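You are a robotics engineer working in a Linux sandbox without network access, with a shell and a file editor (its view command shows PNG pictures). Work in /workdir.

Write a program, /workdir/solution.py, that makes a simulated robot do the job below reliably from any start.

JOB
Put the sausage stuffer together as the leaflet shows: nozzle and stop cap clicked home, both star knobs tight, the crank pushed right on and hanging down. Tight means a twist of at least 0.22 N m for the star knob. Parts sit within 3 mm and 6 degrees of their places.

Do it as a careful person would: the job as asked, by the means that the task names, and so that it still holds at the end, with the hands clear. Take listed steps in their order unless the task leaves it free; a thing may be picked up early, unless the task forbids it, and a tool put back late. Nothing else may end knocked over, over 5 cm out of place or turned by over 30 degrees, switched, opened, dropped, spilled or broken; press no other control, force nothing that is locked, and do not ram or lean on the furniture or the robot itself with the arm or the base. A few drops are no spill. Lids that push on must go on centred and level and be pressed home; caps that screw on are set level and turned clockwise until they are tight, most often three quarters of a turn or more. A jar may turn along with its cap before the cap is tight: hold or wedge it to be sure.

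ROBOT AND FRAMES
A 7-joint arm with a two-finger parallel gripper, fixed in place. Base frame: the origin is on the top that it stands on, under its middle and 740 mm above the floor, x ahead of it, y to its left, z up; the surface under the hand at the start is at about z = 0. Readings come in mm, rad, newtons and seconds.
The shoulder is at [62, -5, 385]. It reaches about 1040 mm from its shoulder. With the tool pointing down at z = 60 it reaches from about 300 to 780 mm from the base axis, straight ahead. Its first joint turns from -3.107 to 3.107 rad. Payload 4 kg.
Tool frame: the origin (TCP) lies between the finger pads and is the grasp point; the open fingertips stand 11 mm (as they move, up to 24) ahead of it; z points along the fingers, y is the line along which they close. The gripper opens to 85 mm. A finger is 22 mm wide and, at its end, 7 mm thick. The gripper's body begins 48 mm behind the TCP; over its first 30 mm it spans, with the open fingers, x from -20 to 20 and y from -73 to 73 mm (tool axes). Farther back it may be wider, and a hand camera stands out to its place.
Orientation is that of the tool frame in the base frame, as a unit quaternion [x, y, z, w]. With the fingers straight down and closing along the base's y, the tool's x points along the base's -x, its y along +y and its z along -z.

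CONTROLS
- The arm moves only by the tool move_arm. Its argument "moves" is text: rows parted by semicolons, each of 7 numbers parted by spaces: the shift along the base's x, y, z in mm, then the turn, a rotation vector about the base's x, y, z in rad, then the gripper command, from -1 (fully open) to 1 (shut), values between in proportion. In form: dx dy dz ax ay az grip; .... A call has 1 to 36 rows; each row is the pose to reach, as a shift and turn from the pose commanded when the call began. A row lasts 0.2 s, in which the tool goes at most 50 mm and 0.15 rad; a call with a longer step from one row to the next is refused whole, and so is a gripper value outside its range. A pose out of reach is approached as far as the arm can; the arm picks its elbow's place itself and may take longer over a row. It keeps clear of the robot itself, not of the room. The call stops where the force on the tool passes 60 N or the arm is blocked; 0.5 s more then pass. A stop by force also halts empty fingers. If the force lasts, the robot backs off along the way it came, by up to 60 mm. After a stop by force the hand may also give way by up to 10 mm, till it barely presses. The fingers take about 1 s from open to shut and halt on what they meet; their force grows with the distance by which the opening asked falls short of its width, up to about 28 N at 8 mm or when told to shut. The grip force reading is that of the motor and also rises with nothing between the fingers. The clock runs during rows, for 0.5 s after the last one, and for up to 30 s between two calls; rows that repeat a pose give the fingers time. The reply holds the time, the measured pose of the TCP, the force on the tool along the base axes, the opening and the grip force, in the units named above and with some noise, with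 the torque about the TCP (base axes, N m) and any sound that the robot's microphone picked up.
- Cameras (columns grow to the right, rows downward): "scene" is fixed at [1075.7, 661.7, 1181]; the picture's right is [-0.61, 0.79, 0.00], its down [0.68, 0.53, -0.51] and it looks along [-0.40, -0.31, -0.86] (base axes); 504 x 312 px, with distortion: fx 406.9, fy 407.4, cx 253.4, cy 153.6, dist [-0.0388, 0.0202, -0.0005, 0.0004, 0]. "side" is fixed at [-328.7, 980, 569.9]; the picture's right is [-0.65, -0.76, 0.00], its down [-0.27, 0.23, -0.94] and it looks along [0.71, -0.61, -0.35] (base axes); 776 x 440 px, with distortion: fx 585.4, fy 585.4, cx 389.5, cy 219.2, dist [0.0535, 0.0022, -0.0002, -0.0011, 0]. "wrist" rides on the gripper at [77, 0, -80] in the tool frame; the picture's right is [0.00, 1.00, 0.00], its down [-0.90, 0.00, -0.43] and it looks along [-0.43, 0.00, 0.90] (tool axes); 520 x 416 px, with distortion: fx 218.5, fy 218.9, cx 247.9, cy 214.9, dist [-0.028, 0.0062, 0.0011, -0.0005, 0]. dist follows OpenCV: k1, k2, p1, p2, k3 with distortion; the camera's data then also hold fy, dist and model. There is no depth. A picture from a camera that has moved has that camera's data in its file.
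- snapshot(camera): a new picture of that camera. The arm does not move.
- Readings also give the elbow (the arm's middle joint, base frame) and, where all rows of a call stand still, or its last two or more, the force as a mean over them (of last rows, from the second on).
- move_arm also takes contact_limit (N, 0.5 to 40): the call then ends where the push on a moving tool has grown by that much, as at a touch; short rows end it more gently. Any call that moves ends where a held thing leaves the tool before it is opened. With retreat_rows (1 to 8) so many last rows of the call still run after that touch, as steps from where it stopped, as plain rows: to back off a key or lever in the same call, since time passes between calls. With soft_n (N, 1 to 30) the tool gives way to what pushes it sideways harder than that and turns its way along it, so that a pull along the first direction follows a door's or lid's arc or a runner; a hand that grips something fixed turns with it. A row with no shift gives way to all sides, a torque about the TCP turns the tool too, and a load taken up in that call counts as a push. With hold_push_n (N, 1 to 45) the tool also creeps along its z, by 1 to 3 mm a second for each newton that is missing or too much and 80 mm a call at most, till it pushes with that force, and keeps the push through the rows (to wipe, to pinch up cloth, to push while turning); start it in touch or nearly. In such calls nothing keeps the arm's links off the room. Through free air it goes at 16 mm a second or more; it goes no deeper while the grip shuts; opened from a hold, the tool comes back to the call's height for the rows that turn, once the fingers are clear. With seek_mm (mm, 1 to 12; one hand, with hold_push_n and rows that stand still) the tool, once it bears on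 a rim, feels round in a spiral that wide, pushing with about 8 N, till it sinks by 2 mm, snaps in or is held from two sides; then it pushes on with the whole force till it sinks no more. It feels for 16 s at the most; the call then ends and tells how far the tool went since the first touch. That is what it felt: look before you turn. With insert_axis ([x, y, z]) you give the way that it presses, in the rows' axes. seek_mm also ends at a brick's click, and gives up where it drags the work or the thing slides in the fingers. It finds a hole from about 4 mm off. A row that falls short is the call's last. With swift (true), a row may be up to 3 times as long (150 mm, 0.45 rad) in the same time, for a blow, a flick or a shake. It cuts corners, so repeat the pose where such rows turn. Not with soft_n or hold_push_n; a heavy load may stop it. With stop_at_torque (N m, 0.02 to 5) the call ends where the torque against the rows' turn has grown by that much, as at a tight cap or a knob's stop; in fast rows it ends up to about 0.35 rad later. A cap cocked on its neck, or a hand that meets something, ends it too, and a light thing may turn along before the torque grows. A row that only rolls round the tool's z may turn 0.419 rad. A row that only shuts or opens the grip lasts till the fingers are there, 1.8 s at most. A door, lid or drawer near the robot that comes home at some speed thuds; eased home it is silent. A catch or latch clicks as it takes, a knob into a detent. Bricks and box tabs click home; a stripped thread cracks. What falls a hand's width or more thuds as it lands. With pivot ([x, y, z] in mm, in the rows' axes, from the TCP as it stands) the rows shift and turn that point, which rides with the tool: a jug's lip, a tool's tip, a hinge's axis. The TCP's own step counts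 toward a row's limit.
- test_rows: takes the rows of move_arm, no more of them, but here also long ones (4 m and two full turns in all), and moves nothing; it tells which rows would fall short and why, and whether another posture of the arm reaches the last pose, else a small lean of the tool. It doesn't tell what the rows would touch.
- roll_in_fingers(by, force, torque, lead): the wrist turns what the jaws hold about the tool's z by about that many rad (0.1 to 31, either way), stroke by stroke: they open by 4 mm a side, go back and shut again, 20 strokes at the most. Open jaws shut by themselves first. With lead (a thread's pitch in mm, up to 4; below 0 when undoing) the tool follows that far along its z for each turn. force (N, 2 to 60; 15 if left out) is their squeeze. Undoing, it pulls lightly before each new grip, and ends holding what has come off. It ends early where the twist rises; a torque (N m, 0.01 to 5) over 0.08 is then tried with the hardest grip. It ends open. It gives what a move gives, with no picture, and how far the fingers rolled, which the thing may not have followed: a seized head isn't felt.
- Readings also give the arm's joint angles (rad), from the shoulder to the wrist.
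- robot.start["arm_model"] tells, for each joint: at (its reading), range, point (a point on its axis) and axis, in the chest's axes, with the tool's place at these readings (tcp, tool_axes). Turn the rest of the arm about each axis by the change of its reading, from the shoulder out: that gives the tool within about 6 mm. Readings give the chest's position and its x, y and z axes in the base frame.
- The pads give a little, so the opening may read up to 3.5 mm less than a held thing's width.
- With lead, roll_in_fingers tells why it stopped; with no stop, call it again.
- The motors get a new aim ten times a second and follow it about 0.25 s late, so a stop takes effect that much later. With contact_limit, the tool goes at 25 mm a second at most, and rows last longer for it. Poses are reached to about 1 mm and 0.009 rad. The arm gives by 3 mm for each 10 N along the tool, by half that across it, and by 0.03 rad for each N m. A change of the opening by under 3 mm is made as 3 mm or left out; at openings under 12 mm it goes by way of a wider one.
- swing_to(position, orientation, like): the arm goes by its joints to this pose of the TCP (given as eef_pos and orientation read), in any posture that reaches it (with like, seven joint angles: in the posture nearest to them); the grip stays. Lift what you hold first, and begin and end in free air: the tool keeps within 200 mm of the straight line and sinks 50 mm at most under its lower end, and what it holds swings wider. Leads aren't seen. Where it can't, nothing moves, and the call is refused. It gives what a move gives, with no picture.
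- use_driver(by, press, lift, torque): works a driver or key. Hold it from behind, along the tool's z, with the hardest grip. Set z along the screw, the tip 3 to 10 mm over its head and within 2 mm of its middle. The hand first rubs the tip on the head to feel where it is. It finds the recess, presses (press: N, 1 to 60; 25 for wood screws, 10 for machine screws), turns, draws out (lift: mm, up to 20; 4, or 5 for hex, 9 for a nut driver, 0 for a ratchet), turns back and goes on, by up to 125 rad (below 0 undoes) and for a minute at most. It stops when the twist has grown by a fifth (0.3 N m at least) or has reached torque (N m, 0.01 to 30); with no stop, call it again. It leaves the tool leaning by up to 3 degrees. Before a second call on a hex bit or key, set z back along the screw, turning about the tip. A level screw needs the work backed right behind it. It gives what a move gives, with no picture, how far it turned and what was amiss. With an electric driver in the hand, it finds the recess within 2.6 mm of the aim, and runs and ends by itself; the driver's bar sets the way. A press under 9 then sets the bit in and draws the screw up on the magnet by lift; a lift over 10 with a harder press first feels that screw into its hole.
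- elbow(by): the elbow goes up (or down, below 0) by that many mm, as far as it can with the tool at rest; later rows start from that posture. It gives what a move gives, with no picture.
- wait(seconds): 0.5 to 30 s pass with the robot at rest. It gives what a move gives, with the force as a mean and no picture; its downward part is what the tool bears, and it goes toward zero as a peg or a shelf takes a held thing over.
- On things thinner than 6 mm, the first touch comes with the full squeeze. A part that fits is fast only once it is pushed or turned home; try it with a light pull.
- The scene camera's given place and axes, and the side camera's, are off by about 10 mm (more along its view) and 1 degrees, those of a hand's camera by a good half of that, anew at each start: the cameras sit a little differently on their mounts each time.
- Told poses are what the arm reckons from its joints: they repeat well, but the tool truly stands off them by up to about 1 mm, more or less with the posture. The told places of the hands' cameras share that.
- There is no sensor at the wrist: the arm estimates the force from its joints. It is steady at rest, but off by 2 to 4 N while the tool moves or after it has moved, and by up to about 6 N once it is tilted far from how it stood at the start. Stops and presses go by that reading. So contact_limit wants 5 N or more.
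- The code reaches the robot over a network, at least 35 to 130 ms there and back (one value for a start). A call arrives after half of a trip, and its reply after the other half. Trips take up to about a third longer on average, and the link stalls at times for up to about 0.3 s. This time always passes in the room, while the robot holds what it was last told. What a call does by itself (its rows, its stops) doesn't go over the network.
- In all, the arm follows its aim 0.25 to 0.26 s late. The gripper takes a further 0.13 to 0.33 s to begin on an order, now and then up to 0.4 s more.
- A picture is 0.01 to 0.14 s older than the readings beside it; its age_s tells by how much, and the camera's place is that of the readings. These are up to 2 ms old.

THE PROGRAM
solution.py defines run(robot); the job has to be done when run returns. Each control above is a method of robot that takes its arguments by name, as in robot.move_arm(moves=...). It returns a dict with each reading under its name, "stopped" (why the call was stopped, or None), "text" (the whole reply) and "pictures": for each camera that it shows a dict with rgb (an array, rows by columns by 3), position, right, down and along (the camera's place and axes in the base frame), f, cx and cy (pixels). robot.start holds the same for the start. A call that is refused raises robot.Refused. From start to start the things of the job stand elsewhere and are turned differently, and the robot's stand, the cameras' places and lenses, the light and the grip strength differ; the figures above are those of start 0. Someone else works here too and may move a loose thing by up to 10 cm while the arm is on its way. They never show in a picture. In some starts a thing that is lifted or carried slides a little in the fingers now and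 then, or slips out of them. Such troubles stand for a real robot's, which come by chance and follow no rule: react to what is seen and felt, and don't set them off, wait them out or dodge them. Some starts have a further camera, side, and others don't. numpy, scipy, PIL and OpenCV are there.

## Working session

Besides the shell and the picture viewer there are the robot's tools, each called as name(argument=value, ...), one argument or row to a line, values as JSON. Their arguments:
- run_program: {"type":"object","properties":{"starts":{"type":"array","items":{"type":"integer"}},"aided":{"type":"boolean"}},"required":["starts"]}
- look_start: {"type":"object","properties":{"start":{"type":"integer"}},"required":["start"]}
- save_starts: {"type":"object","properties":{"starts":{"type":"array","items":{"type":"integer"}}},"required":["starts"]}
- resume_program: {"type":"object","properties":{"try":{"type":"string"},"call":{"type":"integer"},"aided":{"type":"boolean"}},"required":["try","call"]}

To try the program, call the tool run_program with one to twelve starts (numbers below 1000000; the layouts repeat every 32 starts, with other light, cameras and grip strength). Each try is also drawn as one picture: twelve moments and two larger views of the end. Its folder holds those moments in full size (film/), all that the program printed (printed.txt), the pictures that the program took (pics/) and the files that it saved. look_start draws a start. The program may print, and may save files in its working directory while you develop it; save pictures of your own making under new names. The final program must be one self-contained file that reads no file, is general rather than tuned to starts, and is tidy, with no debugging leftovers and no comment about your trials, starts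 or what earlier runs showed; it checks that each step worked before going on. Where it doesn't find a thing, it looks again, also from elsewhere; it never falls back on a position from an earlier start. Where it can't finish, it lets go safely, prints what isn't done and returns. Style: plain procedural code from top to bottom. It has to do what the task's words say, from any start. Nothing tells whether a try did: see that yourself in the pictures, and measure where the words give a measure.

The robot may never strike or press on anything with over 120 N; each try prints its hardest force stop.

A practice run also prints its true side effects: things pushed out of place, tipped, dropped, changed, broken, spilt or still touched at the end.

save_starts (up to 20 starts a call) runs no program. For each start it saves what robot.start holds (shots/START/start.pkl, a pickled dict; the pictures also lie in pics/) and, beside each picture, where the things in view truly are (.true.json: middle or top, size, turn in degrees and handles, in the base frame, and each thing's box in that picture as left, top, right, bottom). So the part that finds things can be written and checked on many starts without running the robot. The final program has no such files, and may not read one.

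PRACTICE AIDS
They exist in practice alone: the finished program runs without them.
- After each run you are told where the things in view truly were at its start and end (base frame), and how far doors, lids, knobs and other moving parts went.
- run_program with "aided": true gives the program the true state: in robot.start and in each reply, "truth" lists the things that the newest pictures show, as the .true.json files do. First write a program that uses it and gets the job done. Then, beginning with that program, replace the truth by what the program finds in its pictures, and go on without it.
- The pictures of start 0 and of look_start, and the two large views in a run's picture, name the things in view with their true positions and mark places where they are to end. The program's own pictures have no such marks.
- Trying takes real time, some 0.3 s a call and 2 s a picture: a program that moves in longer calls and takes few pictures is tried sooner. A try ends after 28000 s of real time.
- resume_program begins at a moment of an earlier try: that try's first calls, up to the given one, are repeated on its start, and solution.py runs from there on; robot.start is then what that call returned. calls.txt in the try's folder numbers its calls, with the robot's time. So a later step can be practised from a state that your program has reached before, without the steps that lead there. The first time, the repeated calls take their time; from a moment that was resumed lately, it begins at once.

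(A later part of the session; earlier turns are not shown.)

```bash
cd /workdir; ls; wc -l src/*.py; ls runs
```

```text
build.py
calib.pkl
cam0.py
dbg.py
ex.py
fit14.pkl
fit14b.pkl
geom_old.py
he14.npy
kin0.py
lib0.py
mkstate.py
mon.py
montage.py
off.py
pics
runs
shapefit.py
shots
show.py
solution.py
src
st.pkl
start0
t1.py
t2.py
tri.py
v
vis0.py
x1.py
  144 src/a_geom.py
   65 src/b_models.py
  139 src/c_arm.py
  159 src/d_see.py
  157 src/e_find.py
  265 src/f_plan.py
  106 src/g_look.py
  120 src/h_job.py
 1155 total
002_start1
003_start2
004_start2
005_start14
006_start12
007_start0
008_start0
008_start11
009_start1
009_start10
009_start13
009_start15
009_start2
009_start3
009_start4
009_start5
009_start6
009_start7
009_start8
009_start9
010_start14
011_start14
012_start14
013_start14
```

```bash
cd /workdir; cat src/a_geom.py src/b_models.py
```

```text
import cv2
import numpy as np
from scipy.optimize import least_squares
from scipy.spatial import cKDTree
from scipy.spatial.transform import Rotation

# ---------------------------------------------------------------------------
# Poses (4 x 4 matrices, mm and rad)
# ---------------------------------------------------------------------------

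X, Y, Z = np.eye(3)
SAME = np.eye(4)
inv = np.linalg.inv
norm = np.linalg.norm


def unit(v):
    return v / np.maximum(norm(v, axis=-1, keepdims=True), 1e-9)


def pose(place, axes):
    T = np.eye(4)
    T[:3, :3], T[:3, 3] = axes, place
    return T


def shift(x, y, z):
    return pose([x, y, z], np.eye(3))


def turn(vector):
    return pose([0, 0, 0], Rotation.from_rotvec(vector).as_matrix())


def twist(six):
    """The pose made of a shift (first three numbers) and a rotation vector."""
    return pose(six[:3], Rotation.from_rotvec(six[3:]).as_matrix())


def standing(x, y, yaw):
    return shift(x, y, 0) @ turn(yaw * Z)


def heading(T):
    return np.arctan2(T[1, 0], T[0, 0])


def apply(T, points):
    return points @ T[:3, :3].T + T[:3, 3]


def step_between(A, B):
    """Shift and turn from pose A to pose B, in base axes."""
    return np.r_[B[:3, 3] - A[:3, 3], Rotation.from_matrix(B[:3, :3] @ A[:3, :3].T).as_rotvec()]


def angle_between(a, b):
    return np.arctan2(norm(np.cross(a, b)), a @ b)


# ---------------------------------------------------------------------------
# Shapes: stacks of rings, from which outlines are worked out for any view
# ---------------------------------------------------------------------------

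def circle(radius, x=0, y=0, n=24):
    a = np.arange(n) * 2 * np.pi / n
    return np.c_[x + radius * np.cos(a), y + radius * np.sin(a)]


def rectangle(x0, x1, y0, y1, corner=0):
    if not corner:
        return np.array([[x1, y1], [x0, y1], [x0, y0], [x1, y0]], float)
    arcs = circle(corner, n=16)
    middles = rectangle(x0 + corner, x1 - corner, y0 + corner, y1 - corner)
    return np.array([middles[k] + arcs[(4 * k + j) % 16] for k in range(4) for j in range(5)])


def rings(outline, levels, place=SAME):
    """The outline scaled about its middle and raised, once for each (scale, z)."""
    middle = outline.mean(0)
    return apply(place, np.array([np.c_[middle + s * (outline - middle), np.full(len(outline), z)]
                                  for s, z in levels]))


def lathe(profile, place=SAME, n=24):
    return rings(circle(1, n=n), profile, place)


def prism(outline, z0, z1, place=SAME):
    return rings(outline, [(0, z0), (1, z0), (1, z1), (0, z1)], place)


def patch(outline, z, place=SAME):
    return rings(outline, [(1, z), (0, z)], place)


def spread_points(triangles, spacing):
    """Points spread over the triangles, and for each the index of its triangle."""
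    counts = np.ceil(norm(triangles - np.roll(triangles, 1, 1), axis=2).max(1) / spacing).astype(int)
    points, owners = [], []
    for n in np.unique(counts):
        i, j = np.tril_indices(n + 1)
        points.append((np.c_[n - i, i - j, j] / n @ triangles[counts == n]).reshape(-1, 3))
        owners.append(np.repeat(np.flatnonzero(counts == n), len(i)))
    points, owners = np.concatenate(points), np.concatenate(owners)
    keep = np.unique((points / spacing).round(), axis=0, return_index=True)[1]
    return points[keep], owners[keep]


def joined(placed):
    """One shape's outline made of several (shape, pose) pairs."""
    shape = {key: np.concatenate([apply(T, part[key]) for part, T in placed]) for key in ("points", "triangles")}
    shape.update({key: np.concatenate([part[key] @ T[:3, :3].T for part, T in placed]) for key in ("spans", "sides")})
    return {**shape, "sharp": np.concatenate([part["sharp"] for part, _ in placed])}


def make_shape(*pieces, spacing=3):
    """From (colour, rings) pieces: points along every edge with the normals on both sides, triangles, and a skin."""
    edges, triangles, colours = [], [], []
    for colour, V in pieces:
        W = np.roll(V, -1, 1)
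        normal = unit(np.cross(W[1:] - V[:-1], V[1:] - W[:-1]))
        padded = np.concatenate([normal[:1], normal, normal[-1:]])
        rim = np.zeros(V.shape[:2] + (1,))
        rim[[0, -1]] = 1
        edges.append(np.concatenate([V, W, padded[:-1], padded[1:], rim], 2).reshape(-1, 13))
        edges.append(np.concatenate([V[:-1], V[1:], normal, np.roll(normal, 1, 1), 0 * rim[1:]], 2).reshape(-1, 13))
        triangles.append(np.stack([V[:-1], W[:-1], W[1:]], 2).reshape(-1, 3, 3))
        triangles.append(np.stack([V[:-1], W[1:], V[1:]], 2).reshape(-1, 3, 3))
        colours += [colour] * (2 * len(triangles[-1]))
    E, triangles = np.concatenate(edges), np.concatenate(triangles)
    length = norm(E[:, 3:6] - E[:, :3], axis=1)
    bend = np.sum(E[:, 6:9] * E[:, 9:12], 1)
    count = np.ceil(length / 2.137).astype(int) * ((length > 0.01) & ((bend < 0.99999) | (E[:, 12] > 0)))
    index = np.repeat(np.arange(len(E)), count)
    share = (np.arange(len(index)) - (np.cumsum(count) - count)[index] + 0.5) / count[index]
    span = (E[:, 3:6] - E[:, :3])[index]
    normals = np.cross(triangles[:, 1] - triangles[:, 0], triangles[:, 2] - triangles[:, 0])
    real = norm(normals, axis=1) > 0.01
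    skin, owners = spread_points(triangles[real], spacing)
    return {"points": E[index, :3] + span * share[:, None], "spans": span / count[index, None],
            "sides": E[index, 6:12].reshape(-1, 2, 3), "sharp": ((bend < 0.6) | (E[:, 12] > 0))[index],
            "triangles": triangles[real], "skin": skin, "normals": unit(normals[real][owners]),
            "colours": np.array(colours)[real][owners]}


# ---------------------------------------------------------------------------
# The things of the job, each in its own frame (z up as it stands on the bench)
# ---------------------------------------------------------------------------

FORWARD = turn(np.pi / 2 * X)       # lays a shape's z axis along -y, the stuffer's front
STAR = circle(1) * np.tile([16.3, 17.6, 18.8, 17.6], 6)[:, None]
SHAFT = shift(11.9, 0, 27.5) @ FORWARD
LEANING = shift(0, 0, 5) @ turn(np.radians(60) * X)

SHAPES = {
    "base": make_shape(
        ("pale", prism(rectangle(-94.6, 94.6, -89.8, 59.4, 11.8), 0, 5.2)),
        ("pale", lathe([(45.8, 5.2), (45.8, 52.2), (50.1, 52.2), (50.1, 61.7), (45.6, 61.7), (43.6, 52), (0, 52)], n=48)),
        ("dark", patch(circle(10.6), 52.1)),
        ("pale", rings(rectangle(-19.8, 19.8, -82, -40), [(1, 5.2), (1, 47.3), (0, 47.3)])),
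        ("any", patch(circle(3, 11.8, -69.9), 47.4)),
        ("any", patch(circle(11.9, 0, 26.5), 82.1, FORWARD)),
        *[("any", lathe([(7.8, 5.2), (7.8, 137.6), (3.8, 137.6), (3.8, 173), (0, 173)], shift(x, 0, 0)))
          for x in (-66.1, 66.1)]),
    "nozzle": make_shape(
        ("pale", lathe([(0, -26), (9.1, -26), (10.3, -24.4), (10.3, -18), (8.5, -18), (8.5, -8.3), (10.3, -8.3), (10.3, 0),
                        (18.1, 0), (18.1, 4.2), (13.7, 4.2), (10.6, 25.3), (8.6, 95), (0, 95)]))),
    "pin": make_shape(
        ("any", lathe([(0, -34), (1.1, -34), (2.1, -32), (2.1, 0)], n=12)),
        ("red", lathe([(0, 0), (6.3, 0), (7.3, 2.8), (7.3, 15.6), (4.9, 19), (0, 19)]))),
    "barrel": make_shape(
        ("any", lathe([(41.3, 99.8), (40, 96), (40, 0), (43, 0), (43, 96.3), (46.1, 96.3), (46.1, 99.8)], n=48)),
        ("pale", lathe([(46.1, 99.8), (41.3, 99.8)], n=48))),
    "piston": make_shape(
        ("pale", lathe([(0, 0), (38.6, 0), (38.6, 19.8), (12.9, 19.8), (12.9, 25.5), (6.8, 25.5)], n=40)),
        ("any", lathe([(6.8, 25.5), (6.8, 166.4), (3.9, 166.4), (3.9, 177.5), (0, 177.5)], n=16))),
    "bridge": make_shape(
        ("red", prism(rectangle(-80, 80, -16, 16, 6.2), 0, 7.7)),
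        ("red", rings(rectangle(-20, 24, -16, 16, 5.4), [(1, 7.7), (1, 43.8), (0, 43.8)])),
        ("any", patch(circle(7.4), 43.9)),
        *[("any", patch(circle(4.4, x), 7.8)) for x in (-66.1, 66.1)],
        ("pale", lathe([(8.5, 16), (8.5, 49.1), (0, 49.1)], SHAFT)),
        ("any", rings(rectangle(-4.6, 4.6, -4.6, 4.6), [(1, 49.1), (1, 69.6), (0, 69.6)], SHAFT))),
    "knob": make_shape(
        ("dark", lathe([(0, 0), (10.9, 0), (10.9, 18.1)])),
        ("dark", prism(STAR, 18.1, 28))),
    "cap": make_shape(
        ("dark", lathe([(0, 0), (11, 0), (11, 10.4), (13.1, 15.8), (12.5, 22.4), (6.7, 28), (0, 28)]))),
    "crank": make_shape(
        ("pale", prism(rectangle(-11.1, 11.1, -11.1, 11.1, 4.6), 0, 18)),
        ("any", patch(rectangle(-5.1, 5.1, -5.1, 5.1), 18.1)),
        ("pale", prism(rectangle(-8.6, 8.6, -75.5, -10), 0, 5.8)),
        ("brown", lathe([(7.7, 5.8), (10.9, 29.8), (11, 51.7), (7, 58), (0, 58)], shift(0, -65, 0)))),
    "block": make_shape(
        ("wood", prism(rectangle(-25, 25, -25, 25), 0, 40))),
    "rest": make_shape(
        ("wood", prism(rectangle(-24, 24, -50, 50), 0, 5)),
        *[("wood", prism(rectangle(x - 6, x + 6, y - 4, y + 4), 5, 26)) for x in (-18, 18) for y in (-37, 37)]),
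    "leaflet": make_shape(
        ("pale", prism(rectangle(-210, 210, 0, 300), -2, 0, LEANING)), spacing=8),
    "unseen": make_shape(
        ("any", patch(rectangle(-480, 480, -260, 240), 185)), spacing=12),
    "stand": make_shape(
        ("dark", prism(circle(112), 0, 68)),
        ("dark", prism(rectangle(-100, 115, -125, 225), 68, 100)),
        ("dark", lathe([(45, 100), (45, 120), (26, 120), (26, 900)], shift(-60, 180, 0), 12)),
        ("pale", lathe([(50, 100), (50, 450), (0, 450)], shift(60, 0, 0), 12)), spacing=10),
}
```

```bash
cd /workdir; cat src/c_arm.py src/d_see.py
```

```text
# ---------------------------------------------------------------------------
# The arm. The dict "job" holds the robot and all that is known of the room.
# ---------------------------------------------------------------------------

DOWN = turn(np.pi * X)
CAMERA = shift(77, 0, -80) @ turn(-0.444 * Y) @ turn(np.pi / 2 * Z)     # in the tool's frame


class Trouble(Exception):
    """A step did not go as planned."""


def read(job, reply):
    job["reply"] = reply
    job["tool"] = pose(reply["eef_pos"], Rotation.from_quat(reply["orientation"]).as_matrix())
    job["opening"] = reply["gripper_width"]
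    job["force"] = np.array(reply["wrist_force"], float)
    return reply


def settle(job, seconds=0.5):
    return read(job, job["robot"].wait(seconds=seconds))


def rows_text(job, poses):
    rows, last = [], np.zeros(3)
    for T in poses:
        step = step_between(job["aim"], T)
        other = step[3:] - 2 * np.pi * unit(step[3:])
        last = min(step[3:], other, key=lambda v: norm(v - last))
        rows.append(" ".join("%.4f" % v for v in (*step[:3], *last, job["grip"])))
    return "; ".join(rows)


def subdivide(poses, mm, rad):
    """The poses after the first one, with others between so that no step is longer than given."""
    fine = []
    for A, B in zip(poses, poses[1:]):
        step = step_between(A, B)
        n = int(np.ceil(max(norm(step[:3]) / mm, norm(step[3:]) / rad, 0.5)))
        for k in range(1, n + 1):
            fine.append(pose(A[:3, 3] + step[:3] * k / n, turn(step[3:] * k / n)[:3, :3] @ A[:3, :3]))
    return fine


def move(job, *poses, mm=40, rad=0.12, **options):
    """Go through the poses. Returns False if something stopped the arm on its way."""
    fine = subdivide([job["aim"], *poses], mm, rad)
    for i in range(0, len(fine), 24):
        reply = read(job, job["robot"].move_arm(moves=rows_text(job, fine[i:i + 24]), **options))
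        if reply["stopped"] or "out of reach" in reply["text"]:
            job["aim"] = job["tool"]
            return False
        job["aim"] = fine[i:i + 24][-1]
    return True


def set_opening(job, width):
    job["grip"] = float(np.clip(1 - width / 42.5, -1, 1))
    move(job, job["aim"])
    settle(job)


def polar(job, T):
    """A tool pose as the wrist's bearing and radius, the TCP's height, the tool's lean (2) and its roll."""
    x, y, _ = T[:3, 3] - job["hand length"] * T[:3, 2] - job["shoulder"]
    bearing = np.arctan2(y, x)
    local = turn(-bearing * Z) @ T
    lean = unit(np.cross(-Z, local[:3, 2])) * angle_between(-Z, local[:3, 2])
    side = (turn(-lean) @ local)[:3, 0]
    return np.array([bearing, np.hypot(x, y), T[2, 3], lean[0], lean[1], np.arctan2(side[1], side[0])])


def from_polar(job, bearing, radius, height, lean_x, lean_y, roll):
    R = (turn(bearing * Z) @ turn([lean_x, lean_y, 0]) @ turn(roll * Z) @ DOWN)[:3, :3]
    x, y, _ = job["shoulder"] + radius * np.array([np.cos(bearing), np.sin(bearing), 0]) + job["hand length"] * R[:, 2]
    return pose([x, y, height], R)


def posture(job, T):
    """Joint angles for a tool pose with the elbow up, and how far (rad) they stay from their limits."""
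    upper, fore = job["upper arm"], job["forearm"]
    wrist = T[:3, 3] - job["hand length"] * T[:3, 2] - job["shoulder"]
    bend = (wrist @ wrist - upper ** 2 - fore ** 2) / (2 * upper * fore)
    q4 = np.arccos(np.clip(bend, -1, 1))
    q1 = np.arctan2(wrist[1], wrist[0])
    q2 = angle_between(Z, wrist) - np.arctan2(fore * np.sin(q4), upper + fore * np.cos(q4))
    M = turn(-(q2 + q4) * Y) @ turn(-q1 * Z) @ T @ turn(np.pi * Z)
    q5, q6, q7 = -np.arctan2(M[1, 2], M[0, 2]), angle_between(Z, M[:3, 2]), -np.arctan2(M[2, 1], -M[2, 0])
    if abs(q5) > np.pi / 2 + q6 / 2:
        q5, q6, q7 = q5 - np.pi * np.sign(q5), -q6, q7 - np.pi * np.sign(q7)
    joints = np.array([q1, q2, 0, q4, q5, q6, q7])
    return joints, min(np.min(joints - job["limits"][:, 0]), np.min(job["limits"][:, 1] - joints), q4 - 0.25)


def swing(job, T):
    """Go to a pose high above the bench by the joints, into the elbow-up posture."""
    try:
        reply = read(job, job["robot"].swing_to(position=T[:3, 3].tolist(), like=posture(job, T)[0].tolist(),
                                                orientation=Rotation.from_matrix(T[:3, :3]).as_quat().tolist()))
    except job["robot"].Refused:
        return False
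    job["aim"] = job["tool"] if reply["stopped"] else T
    return not reply["stopped"]


def fingertip(opening):
    """How far the fingertips stand ahead of the TCP."""
    return 11 + 57.15 * (np.sqrt(1 - ((opening - 10) / 114.3) ** 2) - 0.755)


def hand_boxes(opening):
    """The hand as boxes (low corner, high corner) in the tool's frame: the fingers first."""
    h, tip = opening / 2, fingertip(opening)
    finger = [[(-11, h, tip - 38), (11, h + 7, tip)],
              [(-11, h, tip - 42), (11, h + 13, tip - 7)],
              [(-14, h, tip - 58), (14, h + 31, tip - 40)],
              [(-20, h / 2, tip - 75), (20, min(h + 46, 73), tip - 54)],
              [(-20, h / 4, -95), (20, 62 + h / 4, tip - 70)]]
    mirrored = np.sort(np.array(finger) * [1, -1, 1], 1)
    body = [[(-20, -42, -100), (20, 42, -48)], [(-37, -37, -310), (37, 37, -98)],
            [(-55, -18, -121), (-30, 18, -80)], [(36, -22, -127), (97, 22, -76)],
            [(30, -47, -165), (78, 47, -137)], [(-50, -50, -360), (50, 50, -255)]]
    return np.concatenate([finger, mirrored, body])


def start_job(robot):
    model, chest = robot.start["arm_model"], np.array(robot.start["chest position"], float)
    joint = np.array(model["point"])
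    job = {"robot": robot, "limits": np.array(model["range"]),
           "shoulder": chest + [joint[0, 0], joint[0, 1], joint[1, 2]],
           "upper arm": norm(joint[3] - joint[1]), "forearm": norm(joint[5] - joint[3]),
           "hand length": norm(model["tcp"] - joint[5]),
           "mount": SAME, "bench": 0.0, "things": {}, "held": None, "done": []}
    read(job, robot.start)
    job["aim"], job["grip"] = job["tool"], -1.0
    return job


# ---------------------------------------------------------------------------
# Pictures, and fitting a shape's outline to the edges in them
# ---------------------------------------------------------------------------

def make_view(picture, tool=None, opening=0):
    axes = Rotation.from_matrix(np.column_stack([picture["right"], picture["down"], picture["along"]])).as_matrix()
    view = {"image": picture["rgb"].astype(np.float32), "told": pose(picture["position"], axes), "tool": tool,
            "lens": [picture["f"], picture.get("fy", picture["f"]), picture["cx"], picture["cy"],
                     *picture.get("dist", [0] * 5)], "opening": opening}
    return view


def place_camera(job, view):
    """Give a view its calibrated camera pose and the mask of what the hand hides."""
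    hand = np.zeros(view["image"].shape[:2], np.uint8)
    view["camera"] = view["told"]
    if view["tool"] is not None:
        view["camera"] = view["told"] @ job["mount"]
        lattice = np.stack(np.meshgrid(*[np.linspace(0, 1, 5)] * 3), -1).reshape(-1, 3)
        for low, high in hand_boxes(view["opening"])[:11]:
            P = apply(inv(view["camera"]) @ view["tool"], low + lattice * (high - low))
            cv2.fillConvexPoly(hand, cv2.convexHull(project(view, P[P[:, 2] > 10]).round().astype(np.int32)), 1)
        hand = cv2.dilate(hand, np.ones((5, 5), np.uint8))
    view["hand"] = hand > 0
    return view


def take_picture(job):
    settle(job)
    picture = job["robot"].snapshot(camera="wrist")["pictures"]["wrist"]
    return place_camera(job, make_view(picture, job["tool"], job["opening"]))


def project(view, P):
    """Pixels of points given in the camera's frame."""
    fx, fy, cx, cy, k1, k2, p1, p2, k3 = view["lens"]
    depth = np.maximum(P[..., 2], 1)
    x, y = np.clip(P[..., 0] / depth, -2.5, 2.5), np.clip(P[..., 1] / depth, -2.5, 2.5)
    r2 = x * x + y * y
    k = 1 + r2 * (k1 + r2 * (k2 + r2 * k3))
    return np.stack([cx + fx * (x * k + 2 * p1 * x * y + p2 * (r2 + 2 * x * x)),
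                     cy + fy * (y * k + 2 * p2 * x * y + p1 * (r2 + 2 * y * y))], -1)


def hidden(P, triangles):
    """Which points lie behind any of the triangles (all in the camera's frame)."""
    a, b, c = triangles.transpose(1, 0, 2)
    normal = np.cross(b - a, c - a)
    front = np.sum(normal * a, 1) < 0
    a, b, c, normal = a[front], b[front], c[front], normal[front]
    near = P - 1.5 * unit(P)
    inside = near @ normal.T < np.sum(normal * a, 1)
    for u, v in ((a, b), (b, c), (c, a)):
        inside &= P @ np.cross(u, v).T <= 0
    return inside.any(1)


def in_sight(view, P):
    """Which points (in the camera's frame) are in the picture and not behind the hand."""
    uv = project(view, P)
    seen = (P[:, 2] > 20) & (uv.min(1) > 4) & (uv < np.array(view["image"].shape[1::-1]) - 5).all(1)
    if view["tool"] is not None:
        T = inv(view["tool"]) @ view["camera"]
        boxes = hand_boxes(view["opening"])[:11] + [[-1.5], [1.5]]
        cuts = (boxes - T[:3, 3]) / (P @ T[:3, :3].T + 1e-9)[:, None, None]
        enter, leave = cuts.min(2).max(2), cuts.max(2).min(2)
        seen &= ~((enter < leave) & (enter < 1) & (leave > 0)).any(1)
    return seen


def outline_points(shape, T, view, cover):
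    """Indices of the shape's edge points that show in a view; T is its pose in the camera's frame."""
    sight = unit(inv(T)[:3, 3] - shape["points"])
    facing = np.einsum("nki,ni->nk", shape["sides"], sight)
    low, high = facing.min(1), facing.max(1)
    index = np.flatnonzero((low <= 0) & (high > 0) | shape["sharp"] & (low > 0.12))
    P = apply(T, shape["points"][index])
    keep = in_sight(view, P)
    index, P = index[keep], P[keep]
    return index[~hidden(P, np.concatenate([apply(T, shape["triangles"]), cover]))]


def find_edges(shape, T, view, index, reach):
    """For each outline point: its normal in the picture, and the strongest edges across it."""
    P = apply(T, shape["points"][index])
    uv = project(view, P)
    along = project(view, P + shape["spans"][index] @ T[:3, :3].T) - uv
    length, along = norm(along, axis=1), unit(along)
    across = along[:, ::-1] * [1, -1]
    offsets = np.arange(-reach - 1.5, reach + 1.6, 0.5)
    grid = uv[:, None] + offsets[:, None] * across[:, None]
    profile = sum(cv2.remap(view["image"], (grid + k * along[:, None]).astype(np.float32), None,
                            cv2.INTER_CUBIC, borderMode=cv2.BORDER_REPLICATE) for k in (-1, 0, 1)) / 3
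    slope = norm(profile[:, 3:] - profile[:, :-3], axis=2) / 1.5
    left, mid, right = slope[:, :-2], slope[:, 1:-1], slope[:, 2:]
    strength = np.where((mid > left) & (mid >= right) & (mid > np.maximum(5, 0.15 * slope.max(1, keepdims=True))), mid, 0)
    where = offsets[1:-4] + 0.75 + 0.25 * (left - right) / np.minimum(left - 2 * mid + right, -1e-6)
    best = np.argsort(-strength, 1)[:, :4]
    return {"across": across, "length": np.minimum(length, 3),
            "at": np.take_along_axis(where, best, 1) + np.sum(uv * across, 1)[:, None],
            "strength": np.take_along_axis(strength, best, 1)}


def weigh(found, position, spread):
    """Distance of each outline point from the edge that suits it best, and the weight that it gets."""
    gap = position[:, None] - found["at"]
    weight = found["strength"] / (found["strength"] + 20) / (1 + (gap / spread) ** 2) ** 2
    best = weight.argmax(1)[:, None]
    return np.take_along_axis(gap, best, 1)[:, 0], np.take_along_axis(weight, best, 1)[:, 0] * found["length"]


def covering(view, others):
    """Triangles, in the camera's frame, of the (shape, pose) pairs that may hide something."""
    return np.concatenate([np.zeros((0, 3, 3))] + [apply(inv(view["camera"]) @ T, shape["triangles"])
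                                                   for shape, T in others])


def fit_outline(shape, views, seen_as, leeway, reaches=(5, 3, 2), others=(), start=None):
    """Adjust the numbers x until the shape, at pose seen_as(x, view) before each camera, lies on the edges.

    leeway is how far each number is expected to stray from zero. Returns x and the share of the outline
    that is borne out by edges."""
    leeway = np.array(leeway, float)
    x = np.zeros(len(leeway)) if start is None else np.array(start, float)
    covers = [covering(view, others) for view in views]
    support = 0
    for reach in reaches:
        terms = []
        for view, cover in zip(views, covers):
            T = seen_as(x, view)
            index = outline_points(shape, T, view, cover)
            if len(index) < 8:
                continue
            found = find_edges(shape, T, view, index, reach)
            at = np.array([np.sum(project(view, apply(seen_as(y, view), shape["points"][index])) * found["across"], 1)
                           for y in (x, *(x + 1e-4 * np.eye(len(x))))])
            terms.append({**found, "position": at[0], "slope": (at[1:] - at[0]).T / 1e-4})
        if not terms:
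            return x, 0
        found = {key: np.concatenate([term[key] for term in terms]) for key in terms[0]}
        J, step = found["slope"], np.zeros(len(x))
        for spread in np.geomspace(reach / 1.5, reach / 3.5, 6):
            gap, weight = weigh(found, found["position"] + J @ step, spread)
            step -= np.linalg.solve(J.T @ (J * weight[:, None]) + np.diag(leeway ** -2),
                                    J.T @ (weight * gap) + (x + step) / leeway ** 2)
        x = x + step
        support = weigh(found, found["position"] + J @ step, 1.2)[1].sum() / found["length"].sum()
    return x, support


def fit_pose(shape, T, views, leeway, frame=None, **options):
    """Refine a thing's pose. leeway: expected errors along and about the axes of frame (default: upright at T)."""
    frame = shift(*T[:3, 3]) if frame is None else frame
    local = inv(frame) @ T
    x, support = fit_outline(shape, views, lambda x, view: inv(view["camera"]) @ frame @ twist(x) @ local,
                             leeway, **options)
    return frame @ twist(x) @ local, support
```

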